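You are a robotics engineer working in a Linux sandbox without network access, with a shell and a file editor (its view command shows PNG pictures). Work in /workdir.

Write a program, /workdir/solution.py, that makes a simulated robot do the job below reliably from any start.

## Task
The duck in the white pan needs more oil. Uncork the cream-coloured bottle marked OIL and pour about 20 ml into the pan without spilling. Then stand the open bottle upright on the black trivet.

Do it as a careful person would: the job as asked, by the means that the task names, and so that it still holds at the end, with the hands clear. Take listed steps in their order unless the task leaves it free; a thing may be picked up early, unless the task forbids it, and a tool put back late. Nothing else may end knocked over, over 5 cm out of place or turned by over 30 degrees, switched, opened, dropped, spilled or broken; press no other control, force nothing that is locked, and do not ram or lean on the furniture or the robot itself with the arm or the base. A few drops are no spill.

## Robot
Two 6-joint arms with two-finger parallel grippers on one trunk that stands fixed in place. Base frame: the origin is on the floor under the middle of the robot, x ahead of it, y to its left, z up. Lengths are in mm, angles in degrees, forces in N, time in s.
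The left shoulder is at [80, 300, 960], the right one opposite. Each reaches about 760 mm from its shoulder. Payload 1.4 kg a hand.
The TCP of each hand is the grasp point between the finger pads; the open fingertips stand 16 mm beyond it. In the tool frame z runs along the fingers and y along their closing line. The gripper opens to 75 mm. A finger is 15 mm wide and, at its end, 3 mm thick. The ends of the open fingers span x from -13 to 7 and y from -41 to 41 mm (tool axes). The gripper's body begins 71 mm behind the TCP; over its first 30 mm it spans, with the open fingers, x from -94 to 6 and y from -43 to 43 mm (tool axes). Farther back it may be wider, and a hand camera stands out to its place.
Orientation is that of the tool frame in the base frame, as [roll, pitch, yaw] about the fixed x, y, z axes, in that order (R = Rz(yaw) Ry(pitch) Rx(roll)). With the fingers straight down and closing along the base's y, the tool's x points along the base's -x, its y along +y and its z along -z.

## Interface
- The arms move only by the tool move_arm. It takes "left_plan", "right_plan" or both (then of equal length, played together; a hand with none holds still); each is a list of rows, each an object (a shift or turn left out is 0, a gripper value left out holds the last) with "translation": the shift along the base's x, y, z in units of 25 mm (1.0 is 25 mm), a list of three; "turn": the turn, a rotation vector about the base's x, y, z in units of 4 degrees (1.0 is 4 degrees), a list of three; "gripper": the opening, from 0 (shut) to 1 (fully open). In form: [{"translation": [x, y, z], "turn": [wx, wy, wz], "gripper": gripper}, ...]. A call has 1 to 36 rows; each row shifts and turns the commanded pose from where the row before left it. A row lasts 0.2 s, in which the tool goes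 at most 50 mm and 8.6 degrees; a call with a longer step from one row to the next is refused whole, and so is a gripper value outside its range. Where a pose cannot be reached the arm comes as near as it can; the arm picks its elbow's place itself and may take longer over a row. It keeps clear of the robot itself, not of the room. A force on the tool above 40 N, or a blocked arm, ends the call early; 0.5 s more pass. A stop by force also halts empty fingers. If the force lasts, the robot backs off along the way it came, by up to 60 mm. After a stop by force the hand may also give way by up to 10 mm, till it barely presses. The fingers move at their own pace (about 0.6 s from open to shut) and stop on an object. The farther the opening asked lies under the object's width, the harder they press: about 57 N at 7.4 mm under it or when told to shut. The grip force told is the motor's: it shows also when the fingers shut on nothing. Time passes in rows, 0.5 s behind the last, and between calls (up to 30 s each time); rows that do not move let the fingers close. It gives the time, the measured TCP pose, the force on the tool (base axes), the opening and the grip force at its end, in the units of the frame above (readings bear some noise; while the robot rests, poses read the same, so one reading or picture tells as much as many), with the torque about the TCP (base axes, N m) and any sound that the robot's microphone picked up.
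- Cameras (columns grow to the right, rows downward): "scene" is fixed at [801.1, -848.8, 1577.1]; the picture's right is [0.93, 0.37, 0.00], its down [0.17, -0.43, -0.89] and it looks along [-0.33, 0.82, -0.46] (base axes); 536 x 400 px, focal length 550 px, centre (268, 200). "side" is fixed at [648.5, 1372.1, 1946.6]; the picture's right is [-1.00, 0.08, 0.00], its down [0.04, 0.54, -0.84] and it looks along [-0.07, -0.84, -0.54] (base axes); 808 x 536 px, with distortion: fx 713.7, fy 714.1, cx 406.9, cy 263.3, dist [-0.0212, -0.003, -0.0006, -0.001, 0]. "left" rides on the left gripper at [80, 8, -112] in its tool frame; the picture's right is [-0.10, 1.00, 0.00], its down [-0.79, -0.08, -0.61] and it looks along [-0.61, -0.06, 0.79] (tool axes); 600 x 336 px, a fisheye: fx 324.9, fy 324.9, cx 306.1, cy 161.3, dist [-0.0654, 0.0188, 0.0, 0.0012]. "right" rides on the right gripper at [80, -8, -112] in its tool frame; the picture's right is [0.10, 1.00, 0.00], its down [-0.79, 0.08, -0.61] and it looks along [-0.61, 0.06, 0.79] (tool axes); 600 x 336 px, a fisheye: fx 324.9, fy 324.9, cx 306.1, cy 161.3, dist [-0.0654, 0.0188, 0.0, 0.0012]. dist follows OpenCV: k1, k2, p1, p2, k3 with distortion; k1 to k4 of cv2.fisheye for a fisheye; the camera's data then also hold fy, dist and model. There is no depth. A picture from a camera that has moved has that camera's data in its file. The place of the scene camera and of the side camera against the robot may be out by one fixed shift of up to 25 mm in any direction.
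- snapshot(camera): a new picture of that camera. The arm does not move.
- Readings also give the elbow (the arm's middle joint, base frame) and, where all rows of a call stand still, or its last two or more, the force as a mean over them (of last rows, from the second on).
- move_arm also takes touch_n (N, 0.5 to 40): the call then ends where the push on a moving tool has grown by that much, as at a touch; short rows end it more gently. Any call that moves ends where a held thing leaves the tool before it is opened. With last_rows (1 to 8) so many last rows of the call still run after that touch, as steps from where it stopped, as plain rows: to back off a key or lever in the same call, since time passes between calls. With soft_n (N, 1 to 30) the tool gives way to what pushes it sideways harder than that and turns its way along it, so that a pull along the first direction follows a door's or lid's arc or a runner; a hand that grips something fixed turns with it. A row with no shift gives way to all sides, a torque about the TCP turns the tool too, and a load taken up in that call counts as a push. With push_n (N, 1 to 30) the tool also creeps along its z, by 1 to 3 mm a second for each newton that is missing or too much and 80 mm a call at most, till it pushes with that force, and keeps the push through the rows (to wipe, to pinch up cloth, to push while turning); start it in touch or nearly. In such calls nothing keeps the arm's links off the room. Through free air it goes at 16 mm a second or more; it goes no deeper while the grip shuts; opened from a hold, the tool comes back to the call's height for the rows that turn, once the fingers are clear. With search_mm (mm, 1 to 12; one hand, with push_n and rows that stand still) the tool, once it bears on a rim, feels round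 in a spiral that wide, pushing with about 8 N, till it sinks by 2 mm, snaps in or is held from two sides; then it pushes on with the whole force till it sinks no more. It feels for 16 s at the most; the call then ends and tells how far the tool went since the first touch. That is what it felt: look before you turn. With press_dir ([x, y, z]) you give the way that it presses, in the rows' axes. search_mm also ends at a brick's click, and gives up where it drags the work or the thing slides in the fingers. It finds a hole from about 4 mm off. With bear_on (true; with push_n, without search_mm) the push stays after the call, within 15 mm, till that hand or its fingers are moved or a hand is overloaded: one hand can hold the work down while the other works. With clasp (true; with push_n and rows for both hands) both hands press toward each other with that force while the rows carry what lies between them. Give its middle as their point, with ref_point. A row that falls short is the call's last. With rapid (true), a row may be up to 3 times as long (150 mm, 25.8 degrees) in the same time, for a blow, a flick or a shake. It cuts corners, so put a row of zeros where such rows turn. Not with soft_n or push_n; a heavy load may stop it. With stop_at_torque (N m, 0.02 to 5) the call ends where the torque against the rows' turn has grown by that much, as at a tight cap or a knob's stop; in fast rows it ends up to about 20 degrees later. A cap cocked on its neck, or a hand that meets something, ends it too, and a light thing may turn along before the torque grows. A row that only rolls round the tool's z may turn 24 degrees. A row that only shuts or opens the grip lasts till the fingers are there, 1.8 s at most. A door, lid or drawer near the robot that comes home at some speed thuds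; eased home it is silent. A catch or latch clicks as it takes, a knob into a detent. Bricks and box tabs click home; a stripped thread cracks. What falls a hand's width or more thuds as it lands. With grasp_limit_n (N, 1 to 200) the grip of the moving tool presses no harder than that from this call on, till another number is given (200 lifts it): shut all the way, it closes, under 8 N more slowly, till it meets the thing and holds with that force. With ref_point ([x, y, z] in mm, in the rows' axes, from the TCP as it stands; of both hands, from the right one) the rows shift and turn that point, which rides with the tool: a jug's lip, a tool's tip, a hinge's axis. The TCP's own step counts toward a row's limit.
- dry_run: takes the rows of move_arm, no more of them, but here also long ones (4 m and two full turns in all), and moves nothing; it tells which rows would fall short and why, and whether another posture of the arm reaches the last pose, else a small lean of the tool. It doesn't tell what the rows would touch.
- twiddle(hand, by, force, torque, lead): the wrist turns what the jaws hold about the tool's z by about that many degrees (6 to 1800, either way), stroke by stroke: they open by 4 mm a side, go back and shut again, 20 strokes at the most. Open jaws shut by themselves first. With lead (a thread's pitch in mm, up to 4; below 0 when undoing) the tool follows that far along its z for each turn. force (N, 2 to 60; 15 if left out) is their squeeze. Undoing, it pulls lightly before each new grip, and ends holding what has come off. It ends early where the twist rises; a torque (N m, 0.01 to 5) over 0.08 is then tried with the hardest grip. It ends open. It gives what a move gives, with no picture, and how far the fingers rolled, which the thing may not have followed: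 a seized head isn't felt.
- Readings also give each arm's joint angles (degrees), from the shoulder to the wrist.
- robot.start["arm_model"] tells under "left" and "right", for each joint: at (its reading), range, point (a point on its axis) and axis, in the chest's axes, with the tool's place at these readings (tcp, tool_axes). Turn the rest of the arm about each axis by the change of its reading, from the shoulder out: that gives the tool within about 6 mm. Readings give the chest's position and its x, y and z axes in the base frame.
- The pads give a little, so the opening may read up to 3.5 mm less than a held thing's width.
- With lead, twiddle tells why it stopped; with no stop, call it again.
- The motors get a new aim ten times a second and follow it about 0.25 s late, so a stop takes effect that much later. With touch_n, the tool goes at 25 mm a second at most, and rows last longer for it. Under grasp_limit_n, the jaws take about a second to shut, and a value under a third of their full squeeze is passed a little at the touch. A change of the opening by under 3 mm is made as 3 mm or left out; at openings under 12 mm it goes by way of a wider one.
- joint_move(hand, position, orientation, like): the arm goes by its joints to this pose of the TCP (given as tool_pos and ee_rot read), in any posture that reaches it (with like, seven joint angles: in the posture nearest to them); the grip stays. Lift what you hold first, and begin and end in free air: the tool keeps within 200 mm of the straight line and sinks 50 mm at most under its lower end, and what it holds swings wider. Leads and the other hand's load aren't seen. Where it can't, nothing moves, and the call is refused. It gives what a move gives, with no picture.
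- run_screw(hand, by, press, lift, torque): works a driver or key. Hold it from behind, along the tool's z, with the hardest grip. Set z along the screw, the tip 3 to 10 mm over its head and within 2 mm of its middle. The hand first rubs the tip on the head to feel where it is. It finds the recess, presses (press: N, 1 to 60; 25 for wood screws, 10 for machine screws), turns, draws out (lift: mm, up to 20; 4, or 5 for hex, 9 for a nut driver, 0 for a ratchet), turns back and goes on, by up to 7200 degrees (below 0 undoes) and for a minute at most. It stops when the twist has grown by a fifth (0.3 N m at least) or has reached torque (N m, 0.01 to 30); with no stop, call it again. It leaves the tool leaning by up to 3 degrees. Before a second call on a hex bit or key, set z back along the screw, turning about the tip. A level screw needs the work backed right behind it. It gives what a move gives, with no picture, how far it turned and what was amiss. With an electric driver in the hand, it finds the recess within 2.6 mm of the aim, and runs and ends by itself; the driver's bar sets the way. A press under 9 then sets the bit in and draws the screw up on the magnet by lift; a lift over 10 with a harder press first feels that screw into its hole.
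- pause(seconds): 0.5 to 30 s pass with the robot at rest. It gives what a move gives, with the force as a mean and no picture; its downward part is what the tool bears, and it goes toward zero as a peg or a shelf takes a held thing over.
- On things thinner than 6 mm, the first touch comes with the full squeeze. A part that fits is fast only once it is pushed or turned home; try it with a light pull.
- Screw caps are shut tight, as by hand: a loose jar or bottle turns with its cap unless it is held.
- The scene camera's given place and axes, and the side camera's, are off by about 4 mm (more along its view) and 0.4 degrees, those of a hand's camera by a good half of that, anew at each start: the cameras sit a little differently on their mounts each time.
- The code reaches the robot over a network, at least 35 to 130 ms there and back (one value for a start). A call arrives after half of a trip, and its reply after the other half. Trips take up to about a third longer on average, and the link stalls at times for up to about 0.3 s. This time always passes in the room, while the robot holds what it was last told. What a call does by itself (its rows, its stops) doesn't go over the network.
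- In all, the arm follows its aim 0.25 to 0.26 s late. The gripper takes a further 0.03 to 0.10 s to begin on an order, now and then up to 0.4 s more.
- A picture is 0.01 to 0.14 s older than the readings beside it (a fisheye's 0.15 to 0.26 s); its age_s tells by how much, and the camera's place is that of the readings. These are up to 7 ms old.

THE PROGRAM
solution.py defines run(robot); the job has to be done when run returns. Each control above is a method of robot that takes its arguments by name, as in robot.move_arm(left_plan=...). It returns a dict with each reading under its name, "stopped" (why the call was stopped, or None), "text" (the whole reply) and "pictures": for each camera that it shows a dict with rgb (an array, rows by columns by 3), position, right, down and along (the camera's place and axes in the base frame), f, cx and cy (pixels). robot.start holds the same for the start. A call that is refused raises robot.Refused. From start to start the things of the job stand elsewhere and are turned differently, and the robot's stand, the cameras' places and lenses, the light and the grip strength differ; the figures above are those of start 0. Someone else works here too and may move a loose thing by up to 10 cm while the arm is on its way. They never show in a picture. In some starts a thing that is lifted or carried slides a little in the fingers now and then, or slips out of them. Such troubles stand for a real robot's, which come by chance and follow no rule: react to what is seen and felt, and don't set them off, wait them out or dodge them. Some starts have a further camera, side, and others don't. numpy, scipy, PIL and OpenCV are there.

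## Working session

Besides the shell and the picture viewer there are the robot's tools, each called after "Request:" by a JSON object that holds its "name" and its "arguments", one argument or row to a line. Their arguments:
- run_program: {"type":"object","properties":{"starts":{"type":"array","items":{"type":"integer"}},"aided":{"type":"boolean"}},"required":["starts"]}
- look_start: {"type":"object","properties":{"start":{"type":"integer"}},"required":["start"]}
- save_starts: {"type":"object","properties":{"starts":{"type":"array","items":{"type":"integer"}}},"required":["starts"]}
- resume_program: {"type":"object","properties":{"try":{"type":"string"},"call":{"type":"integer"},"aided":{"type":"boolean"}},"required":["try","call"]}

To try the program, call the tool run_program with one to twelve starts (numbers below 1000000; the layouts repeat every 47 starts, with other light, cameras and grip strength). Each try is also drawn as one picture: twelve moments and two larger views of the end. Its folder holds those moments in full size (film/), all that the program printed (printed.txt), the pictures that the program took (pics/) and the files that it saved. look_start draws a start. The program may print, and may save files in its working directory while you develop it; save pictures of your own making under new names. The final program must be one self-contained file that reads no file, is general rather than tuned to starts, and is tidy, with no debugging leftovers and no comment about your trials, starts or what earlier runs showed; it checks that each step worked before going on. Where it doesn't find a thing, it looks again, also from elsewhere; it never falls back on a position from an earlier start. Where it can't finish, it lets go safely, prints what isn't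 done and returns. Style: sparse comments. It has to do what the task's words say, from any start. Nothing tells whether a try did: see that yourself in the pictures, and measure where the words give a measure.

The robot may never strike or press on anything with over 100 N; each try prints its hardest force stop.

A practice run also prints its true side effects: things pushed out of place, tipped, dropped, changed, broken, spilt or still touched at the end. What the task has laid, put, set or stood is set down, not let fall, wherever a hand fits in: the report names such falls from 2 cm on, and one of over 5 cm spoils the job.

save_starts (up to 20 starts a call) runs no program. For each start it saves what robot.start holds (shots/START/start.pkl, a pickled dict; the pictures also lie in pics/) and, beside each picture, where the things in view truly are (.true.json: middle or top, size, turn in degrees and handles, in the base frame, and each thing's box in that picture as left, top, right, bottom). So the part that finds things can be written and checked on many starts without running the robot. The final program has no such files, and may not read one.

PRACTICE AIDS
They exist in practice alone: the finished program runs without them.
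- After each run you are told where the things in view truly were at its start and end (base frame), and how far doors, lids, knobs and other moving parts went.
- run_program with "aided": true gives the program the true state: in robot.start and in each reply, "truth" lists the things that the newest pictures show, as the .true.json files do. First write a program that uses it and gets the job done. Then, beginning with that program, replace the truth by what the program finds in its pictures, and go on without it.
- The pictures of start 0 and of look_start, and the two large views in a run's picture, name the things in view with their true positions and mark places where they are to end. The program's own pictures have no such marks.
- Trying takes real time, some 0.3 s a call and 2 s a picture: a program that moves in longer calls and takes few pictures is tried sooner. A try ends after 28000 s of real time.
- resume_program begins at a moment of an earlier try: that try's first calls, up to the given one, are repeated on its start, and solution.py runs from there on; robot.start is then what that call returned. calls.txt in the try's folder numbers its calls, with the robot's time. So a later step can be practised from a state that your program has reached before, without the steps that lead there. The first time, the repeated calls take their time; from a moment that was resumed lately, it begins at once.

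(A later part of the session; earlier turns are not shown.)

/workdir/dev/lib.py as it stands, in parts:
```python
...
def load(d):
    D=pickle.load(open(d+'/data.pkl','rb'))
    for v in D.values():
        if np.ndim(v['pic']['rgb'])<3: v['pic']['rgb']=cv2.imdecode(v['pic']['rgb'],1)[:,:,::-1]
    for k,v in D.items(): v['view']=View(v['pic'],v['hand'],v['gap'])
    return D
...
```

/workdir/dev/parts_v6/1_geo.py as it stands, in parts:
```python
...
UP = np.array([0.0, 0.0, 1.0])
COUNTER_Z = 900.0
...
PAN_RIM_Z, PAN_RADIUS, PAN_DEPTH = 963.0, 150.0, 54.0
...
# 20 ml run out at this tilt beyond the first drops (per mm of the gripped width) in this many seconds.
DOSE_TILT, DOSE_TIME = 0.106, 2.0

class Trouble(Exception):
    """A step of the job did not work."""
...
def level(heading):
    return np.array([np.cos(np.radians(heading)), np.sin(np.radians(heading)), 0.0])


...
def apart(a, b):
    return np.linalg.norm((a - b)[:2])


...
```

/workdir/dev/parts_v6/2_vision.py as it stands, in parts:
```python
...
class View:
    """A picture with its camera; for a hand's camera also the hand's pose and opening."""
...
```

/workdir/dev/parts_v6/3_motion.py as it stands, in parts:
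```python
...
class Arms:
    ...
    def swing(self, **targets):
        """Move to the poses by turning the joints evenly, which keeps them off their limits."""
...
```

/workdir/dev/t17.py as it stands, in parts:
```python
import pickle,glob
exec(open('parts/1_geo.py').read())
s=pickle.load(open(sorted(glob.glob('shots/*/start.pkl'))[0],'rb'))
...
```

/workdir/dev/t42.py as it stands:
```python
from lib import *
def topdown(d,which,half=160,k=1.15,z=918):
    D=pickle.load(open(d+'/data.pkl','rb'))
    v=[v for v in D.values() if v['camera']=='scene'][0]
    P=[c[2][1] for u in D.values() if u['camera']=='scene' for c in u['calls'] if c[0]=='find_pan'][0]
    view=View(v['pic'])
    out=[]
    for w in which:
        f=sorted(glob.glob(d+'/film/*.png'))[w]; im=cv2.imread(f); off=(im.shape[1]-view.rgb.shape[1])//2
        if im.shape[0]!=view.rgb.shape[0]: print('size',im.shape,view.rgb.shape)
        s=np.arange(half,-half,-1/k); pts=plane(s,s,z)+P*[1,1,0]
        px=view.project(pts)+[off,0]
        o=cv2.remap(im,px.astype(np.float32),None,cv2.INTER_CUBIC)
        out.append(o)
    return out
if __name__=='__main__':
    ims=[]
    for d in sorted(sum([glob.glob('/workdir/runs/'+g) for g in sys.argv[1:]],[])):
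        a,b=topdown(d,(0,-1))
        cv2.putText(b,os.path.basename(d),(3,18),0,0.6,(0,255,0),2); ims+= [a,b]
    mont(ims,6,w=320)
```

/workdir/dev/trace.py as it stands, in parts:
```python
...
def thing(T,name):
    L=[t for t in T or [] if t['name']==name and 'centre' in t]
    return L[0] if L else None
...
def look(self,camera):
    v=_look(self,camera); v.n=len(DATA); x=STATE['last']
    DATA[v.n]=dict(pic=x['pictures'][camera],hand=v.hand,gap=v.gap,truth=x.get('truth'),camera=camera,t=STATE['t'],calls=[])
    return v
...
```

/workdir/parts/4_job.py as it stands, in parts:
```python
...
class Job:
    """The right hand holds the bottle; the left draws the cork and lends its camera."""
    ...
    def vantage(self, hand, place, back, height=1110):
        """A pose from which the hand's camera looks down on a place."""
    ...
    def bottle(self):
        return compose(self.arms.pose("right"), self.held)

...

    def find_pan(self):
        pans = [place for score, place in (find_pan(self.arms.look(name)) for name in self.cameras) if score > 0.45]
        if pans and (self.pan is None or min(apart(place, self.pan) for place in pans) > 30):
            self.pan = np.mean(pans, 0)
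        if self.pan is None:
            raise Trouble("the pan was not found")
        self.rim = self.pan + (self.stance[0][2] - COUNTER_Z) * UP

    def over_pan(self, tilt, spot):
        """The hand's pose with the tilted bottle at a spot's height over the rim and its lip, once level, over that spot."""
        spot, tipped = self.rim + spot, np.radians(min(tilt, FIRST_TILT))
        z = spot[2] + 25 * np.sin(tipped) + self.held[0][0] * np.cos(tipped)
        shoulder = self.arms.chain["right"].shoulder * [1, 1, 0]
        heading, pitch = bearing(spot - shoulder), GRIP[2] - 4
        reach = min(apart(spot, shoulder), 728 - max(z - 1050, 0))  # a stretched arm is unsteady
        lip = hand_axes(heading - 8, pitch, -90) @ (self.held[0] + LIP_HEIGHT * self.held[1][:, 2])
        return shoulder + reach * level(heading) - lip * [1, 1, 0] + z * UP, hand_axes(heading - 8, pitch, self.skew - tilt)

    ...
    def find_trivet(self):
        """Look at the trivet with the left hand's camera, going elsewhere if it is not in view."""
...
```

```bash
cd /workdir/dev; python t43.py '05[35]*' | cut -c1-250 | head -60; cat t30.py | head -30; python t42.py '055_*'
```

```text
053_start188 watch 122.9 177.3 dose end ['179.4']
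053_start189 watch 95.4 150.4 dose end ['152.2']
053_start192 watch 102.9 163.1 dose end ['164.9']
053_start193 watch 108.5 180.5 dose end ['182.4']
053_start195 watch 114.8 168.2 dose end ['170.1']
     177.2 180 6 [(-76, 70, 922, -83, 7)]
     180.3 181 6 [(-96, 66, 924, -140, 29), (-57, 78, 920, -85, 0), (-68, 52, 922, 148, 81), (-77, 33, 923, 145, 86)]
053_start197 watch 103.3 168.7 dose end ['170.6']
053_start199 watch 98.0 146.8 dose end ['148.6']
053_start204 watch 151.4 208.3 dose end ['210.2']
     216.9 195 6 [(-99, -33, 923, -119, 9)]
     219.1 196 6 [(-99, -33, 923, -115, 9)]
053_start207 watch 108.1 160.8 dose end ['162.5']
053_start210 watch 194.7 245.2 dose end ['247.2']
053_start223 watch 94.7 134.5 dose end ['136.2']
053_start225 watch 107.5 189.2 dose end ['191.1']
055_start235 watch 114.6 174.9 dose end ['176.7']
055_start236 watch 101.9 170.9 dose end ['173.3']
055_start237 watch 93.8 145.8 dose end ['147.6']
055_start239 watch 104.0 179.6 dose end ['182.1']
055_start242 watch 112.3 185.5 dose end ['187.8']
055_start246 watch 109.7 182.0 dose end ['184.1']
055_start254 watch 99.7 151.7 dose end ['153.8']
055_start257 watch 102.2 178.0 dose end ['180.1']
[-105.  -26.  921.  -90.    0.] [22.0, 25.0, 23.0]
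[-102.   64.  924.  -90.    0.] [25.0, 32.0, 28.0]
[-90. -80. 921. -90.   0.] [32.0, 19.0, 22.0]
[-85.   3. 919. -90.   0.] [30.0, 38.0, 19.0]
[-80. -44. 923. -90.   0.] [31.0, 25.0, 27.0]
[-79.  66. 920. -90.   0.] [33.0, 23.0, 21.0]
[-72. 103. 924. -90.   4.] [30.0, 31.0, 28.0]
[-66. -98. 924. -90.   0.] [35.0, 16.0, 29.0]
[-66. -60. 920. -90.   0.] [34.0, 25.0, 20.0]
[-64.  76. 920. -90.   0.] [41.0, 31.0, 21.0]
[-61. -13. 918. -90.   0.] [22.0, 32.0, 16.0]
[ -50. -108.  921.  -90.    0.] [23.0, 14.0, 22.0]
[-42. -84. 922. -90.   0.] [35.0, 25.0, 25.0]
[-10. -89. 925. -90.   0.] [25.0, 27.0, 31.0]
[ -9. -60. 918. -90.   0.] [34.0, 33.0, 17.0]
[ -5. -32. 922. -90.   0.] [31.0, 39.0, 25.0]
[   4. -114.  924.  -90.    0.] [22.0, 22.0, 28.0]
[ 12.   1. 918. -90.   0.] [34.0, 34.0, 17.0]
[ 18. -45. 924. -90.   0.] [36.0, 30.0, 29.0]
[ 22. -90. 919. -90.   0.] [32.0, 33.0, 19.0]
[  33. -105.  924.  -90.    0.] [33.0, 21.0, 28.0]
[ 36. -58. 923. -90.   0.] [27.0, 25.0, 27.0]
[ 63. -62. 922. -90.   0.] [31.0, 22.0, 25.0]
from lib import *
import re
ims=[]
for d in sorted(glob.glob('/workdir/runs/'+(sys.argv[1] if len(sys.argv)>1 else '0[345]*')+'')):
    if not os.path.exists(d+'/log.txt'): continue
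    L=open(d+'/log.txt').read()
    if 'flicker' not in L or 'def _find_pan(' in open(d+'/solution.py').read(): continue
    fl=[l for l in L.split('\n') if 'flicker' in l]
    m=re.search(r'true \[(.*?)\] (\S+)',fl[-1])
    pan=re.findall(r'see find_pan.*true \[(.*?)\]',L)
    th=[float(l[:6]) for l in L.split('\n') if 'thud' in l]
    D=pickle.load(open(d+'/data.pkl','rb'))
    b=[v['bottle'] for v in D.values() if 'bottle' in v][-1]
    lip=None
    if m and pan:
        c=np.array(eval(m.group(1))); p=np.array(eval(pan[0])); lip=c+76*b[1][:,2]-p*[1,1,0]
    print(os.path.basename(d),'lip rel',lip,'pour end',fl[-1][:6],'thuds',th,'end',L.strip().split('\n')[-1][:6])
    f=sorted(glob.glob(d+'/film/*.png'))[-1]; im=cv2.imread(f)
    cv2.putText(im,os.path.basename(d),(330,20),0,0.6,(0,255,0),2)
    ims.append(im[:260,280:560])
mont(ims,5,w=380)
```

View /workdir/dev/v.png

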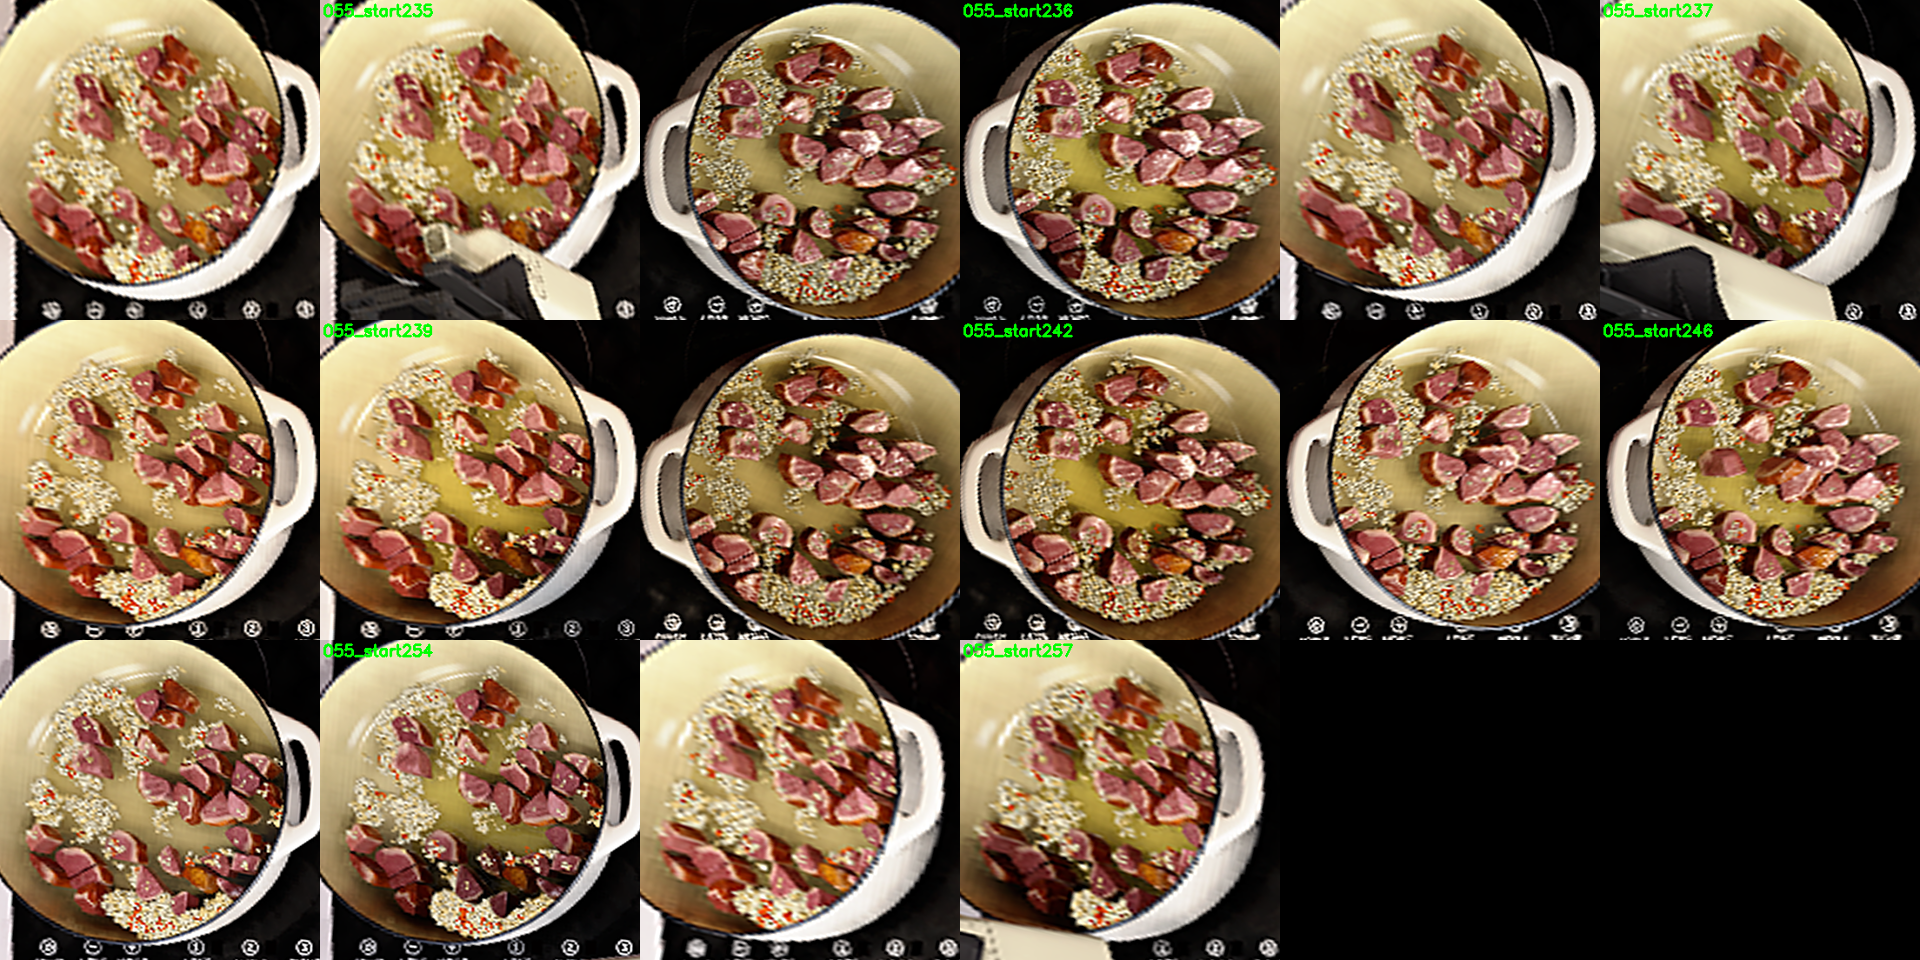

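```bash
cd /workdir && python - <<'E'
import glob,re,os,numpy as np
n=0;noside=[]
for d in sorted(glob.glob('runs/*')):
    if not os.path.exists(d+'/log.txt'): continue
    L=open(d+'/log.txt').read(); n+=1
    if 'see search_bottle' in L and ' side ' not in L: noside.append(d)
    for name,pat in (('trivet',r'see find_trivet.*true \[(.*?)\]'),('pan',r'see find_pan.*true \[(.*?)\]')):
        P=np.array([eval(x) for x in re.findall(pat,L)])
        if len(P) and np.ptp(P,axis=0).max()>4: print(d,name,P[0],P[-1])
    P=np.array([eval(x) for x in re.findall(r'see (?:search_bottle|measure_corked|measure_close).*true \[(.*?)\]',L.split('> grip right')[0])])
    if len(P) and np.ptp(P,axis=0).max()>4: print(d,'bottle',P[0],P[-1])
print(n,'no side',noside)
print([ (p.split('/')[1]) for p in glob.glob('shots/*') if not glob.glob(p+'/pics/*side*')], len(glob.glob('shots/*')))
E
```

```text
146 no side []
[] 40
```

```bash
cd /workdir/dev && cat > t64.py <<'E'
from lib import *
import re
for d in sorted(glob.glob('/workdir/runs/05[13]*')):
    D=pickle.load(open(d+'/data.pkl','rb'))
    L=open(d+'/log.txt').read(); pan=np.array(eval(re.findall(r'see find_pan.*true \[(.*?)\]',L)[0]))*[1,1,0]+[0,0,963]
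    out=[]
    for k,v in D.items():
        if any(c[0] in('find_trivet','search_bottle') for c in v['calls']) and v['hand'] is not None and len(out)<3:
            t=time.time(); s,p=find_pan(View(v['pic'],v['hand'],v['gap'])); out.append('%s %.2f %s'%(v['camera'],s,(p-pan).round()))
    f=[ '%s%.2f'%(v['camera'][:2],c[2][0]) for v in D.values() for c in v['calls'] if c[0]=='find_pan']
    print(os.path.basename(d),out,'%.1f'%(time.time()-t),*f[:8])
E
python t64.py
```

```text
051_start100 ['right 0.64 [-49. -21.  51.]', 'left 0.82 [-4.  6. -8.]', 'left 0.79 [-22.  18.   8.]'] 0.3 sc0.94 si0.92 sc0.95 si0.93 sc0.92 si0.70
051_start101 ['right 0.56 [-15.   8.  35.]', 'left 0.68 [ 24. -19. -33.]', 'left 0.67 [ 21. -10. -34.]'] 0.2 sc0.93 si0.96 sc0.93 si0.95 sc0.90 si0.92
051_start104 ['right 0.55 [-14.   2.  53.]', 'left 0.77 [-62.  37.  32.]', 'left 0.67 [-43.  -5.  25.]'] 0.2 sc0.95 si0.90 sc0.95 si0.90 sc0.92 si0.91
051_start105 ['right 0.87 [-5. -5.  2.]', 'right 0.87 [-4. -8.  2.]', 'left 0.81 [-7. 47. 25.]'] 0.2 sc0.94 si0.94 sc0.94 si0.93 sc0.94 si0.93 sc0.92 si0.71
051_start106 ['right 0.68 [ -9. -21.   4.]', 'left 0.66 [-45.  72.  53.]', 'left 0.60 [-56.  37.  50.]'] 0.2 sc0.92 si0.90 sc0.92 si0.90 sc0.81 si0.72
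051_start110 ['right 0.71 [ 3. -8. 16.]', 'left 0.73 [-68.  54.  52.]', 'left 0.59 [-50.  -1.  24.]'] 0.2 sc0.91 si0.91 sc0.91 si0.92 sc0.75 si0.48
051_start94 ['right 0.74 [ 43.  16. -57.]', 'left 0.29 [ 138. -141.   17.]', 'left 0.37 [ 451. -437.  -52.]'] 0.2 sc0.90 si0.94 sc0.90 si0.92 sc0.42 si0.92
051_start95 ['right 0.64 [  2.   2. -18.]', 'left 0.68 [ 15.  10. -16.]', 'left 0.65 [ 49.  -3. -39.]'] 0.3 sc0.91 si0.90 sc0.91 si0.90 sc0.63 si0.88
051_start96 ['right 0.83 [ 0. -2. 13.]', 'left 0.74 [-40.  58.  30.]', 'left 0.74 [-64.  36.  31.]'] 0.2 sc0.89 si0.87 sc0.89 si0.87 sc0.89 si0.69
051_start97 ['right 0.70 [-0.  0. 10.]', 'left 0.74 [-21.   8.   7.]', 'left 0.61 [-50.   9.  17.]'] 0.2 sc0.96 si0.95 sc0.96 si0.95 sc0.91 si0.81
051_start98 ['right 0.75 [-23.   1.  15.]', 'left 0.85 [11. 21. -1.]', 'left 0.88 [-1. 26.  3.]'] 0.3 sc0.94 si0.92 sc0.94 si0.91 sc0.91 si0.64
051_start99 ['right 0.63 [-30. -51.  35.]', 'left 0.67 [ 33.  13. -63.]', 'left 0.78 [ 58.   0. -75.]'] 0.3 sc0.94 si0.92 sc0.94 si0.94 sc0.92 si0.82
053_start188 ['right 0.74 [ 32.   4. -51.]', 'left 0.49 [ 26. -20.  51.]', 'left 0.34 [ 431. -425.  -47.]'] 0.2 sc0.94 si0.89 sc0.95 si0.89 sc0.75 si0.88
053_start189 ['right 0.69 [ -2.   0. -13.]', 'left 0.72 [10. 13. -9.]', 'left 0.58 [ 45.  -1. -36.]'] 0.2 sc0.87 si0.94 sc0.85 si0.95 sc0.52 si0.89
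053_start192 ['right 0.75 [-32. -10.  22.]', 'left 0.82 [ 30.  11. -11.]', 'left 0.84 [ 4. 26. -0.]'] 0.3 sc0.89 si0.92 sc0.87 si0.92 sc0.40 si0.80
053_start193 ['right 0.71 [-21. -45.  29.]', 'left 0.65 [ 36.  16. -67.]', 'left 0.76 [ 44.   2. -74.]'] 0.3 sc0.94 si0.94 sc0.94 si0.94 sc0.90 si0.66
053_start195 ['right 0.69 [ 7. 15. 28.]', 'left 0.75 [ 37. -36. -46.]', 'left 0.73 [ 26. -11. -40.]'] 0.3 sc0.94 si0.96 sc0.94 si0.96 sc0.89 si0.93
053_start197 ['right 0.85 [-8.  1.  5.]', 'left 0.67 [-19.  27.  17.]', 'left 0.51 [-67.  41.  31.]'] 0.2 sc0.89 si0.98 sc0.90 si0.97 sc0.89 si0.94
053_start199 ['right 0.91 [-3. -4. -0.]', 'left 0.75 [-13.  52.  30.]', 'left 0.62 [-70.  70.  55.]'] 0.2 sc0.94 si0.89 sc0.93 si0.88 sc0.90 si0.59
053_start204 ['right 0.76 [ -0. -13.  19.]', 'left 0.75 [-65.  52.  52.]', 'left 0.66 [-170.   38.   55.]'] 0.3 sc0.94 si0.90 sc0.93 si0.94 sc0.90 si0.58 sc0.93 si0.95
053_start207 ['right 0.76 [-16.   2.  22.]', 'left 0.73 [-40.  87.  36.]', 'left 0.65 [-83.  55.  49.]'] 0.3 sc0.94 si0.93 sc0.94 si0.93 sc0.72 si0.91
053_start210 ['right 0.74 [19.  5. 22.]', 'left 0.45 [  2. -18. -71.]', 'left 0.44 [-147. -112.   27.]'] 0.3 sc0.85 si0.65 sc0.86 si0.66 sc0.84 si0.62 sc0.86 si0.66
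053_start223 ['right 0.74 [-19.  29.  47.]', 'left 0.75 [-10.  34.   9.]', 'left 0.74 [-46.  29.  24.]'] 0.3 sc0.93 si0.93 sc0.93 si0.93 sc0.92 si0.78
053_start225 ['right 0.66 [-24.  30.  45.]', 'left 0.67 [-5. 12. -2.]', 'left 0.69 [ -2.   5. -11.]'] 0.3 sc0.91 si0.88 sc0.90 si0.88 sc0.73 si0.62
```

```bash
cd /workdir && python - <<'E'
p='parts/1_geo.py'; s=open(p).read()
s=s.replace("DOSE_TILT, DOSE_TIME = 0.106, 2.0","DOSE_TILT, DOSE_TIME = 0.1, 2.0")
open(p,'w').write(s)
p='parts/4_job.py'; s=open(p).read()
old=s[s.index("    def find_pan(self):"):s.index("    def over_pan(")]
new='''    def find_pan(self):
        """Look for the pan with the fixed cameras and, while its place is unknown, with the left hand's."""
        arms = self.arms
        pans = [place for score, place in (find_pan(arms.look(name)) for name in self.cameras) if score > 0.45]
        if pans and (self.pan is None or min(apart(place, self.pan) for place in pans) > 30):
            self.pan = np.mean(pans, 0)
        for y in (-100, -300, 100):
            if self.pan is None:
                arms.swing(left=self.vantage("left", np.array([800, y, 0]), 580, 1180))
                score, place = find_pan(arms.look("left"))
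                self.pan = np.r_[place[:2], PAN_RIM_Z] if score > 0.55 else None
        if self.pan is None:
            raise Trouble("the pan was not found")
        self.rim = self.pan + (self.stance[0][2] - COUNTER_Z) * UP

'''
s=s.replace(old,new)
open(p,'w').write(s)
E
cat > dev/stress.py <<'E'

import os
RNG=np.random.default_rng(int.from_bytes(os.urandom(4),'big'))
MODE=RNG.choice(['blindpan','movepan','movepan2']); ONCE=set()
def kick(what,lo=70,hi=100):
    if what in ONCE: return np.zeros(3)
    ONCE.add(what); d=RNG.uniform(lo,hi)*level(RNG.uniform(0,360)); print('kick',what,d.round()); return d
_init=Job.__init__
def init(self,robot): _init(self,robot); self.cameras=['scene']; print(MODE)
Job.__init__=init
_fb=Job.find_bottle
def fb(self):
    p,a=_fb(self); return p+kick('bottle'),a
Job.find_bottle=fb
_land=Job.land
def land(self):
    self.trivet=self.trivet+kick('trivet',40,100); return _land(self)
Job.land=land
_fp=find_pan
if MODE=='blindpan': find_pan=lambda v: _fp(v) if v.hand is not None else (0,None)
_jfp=Job.find_pan; N=[0]
def jfp(self):
    _jfp(self); N[0]+=1
    if MODE=='movepan' and N[0]==1: d=kick('pan'); self.pan=self.pan+d; self.rim=self.rim+d
    if MODE=='movepan2' and N[0]==2: d=kick('pan',50,100); self.pan=self.pan+d; self.rim=self.rim+d
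Job.find_pan=jfp
def dose(self):
    self.arms.look('right'); self.arms.look('scene'); T=DATA[len(DATA)-1]['truth']+DATA[len(DATA)-2]['truth']
    b,p=thing(T,'oil bottle'),thing(T,'shallow casserole pan')
    print('lip',(np.array(b['centre'])+76*self.bottle()[1][:,2]-np.array(p['centre'])*[1,1,0]).round()); self.poured=True
Job.dose=dose
E
./build.sh dev/trace.py dev/stress.py
```

```text
(no output)
```

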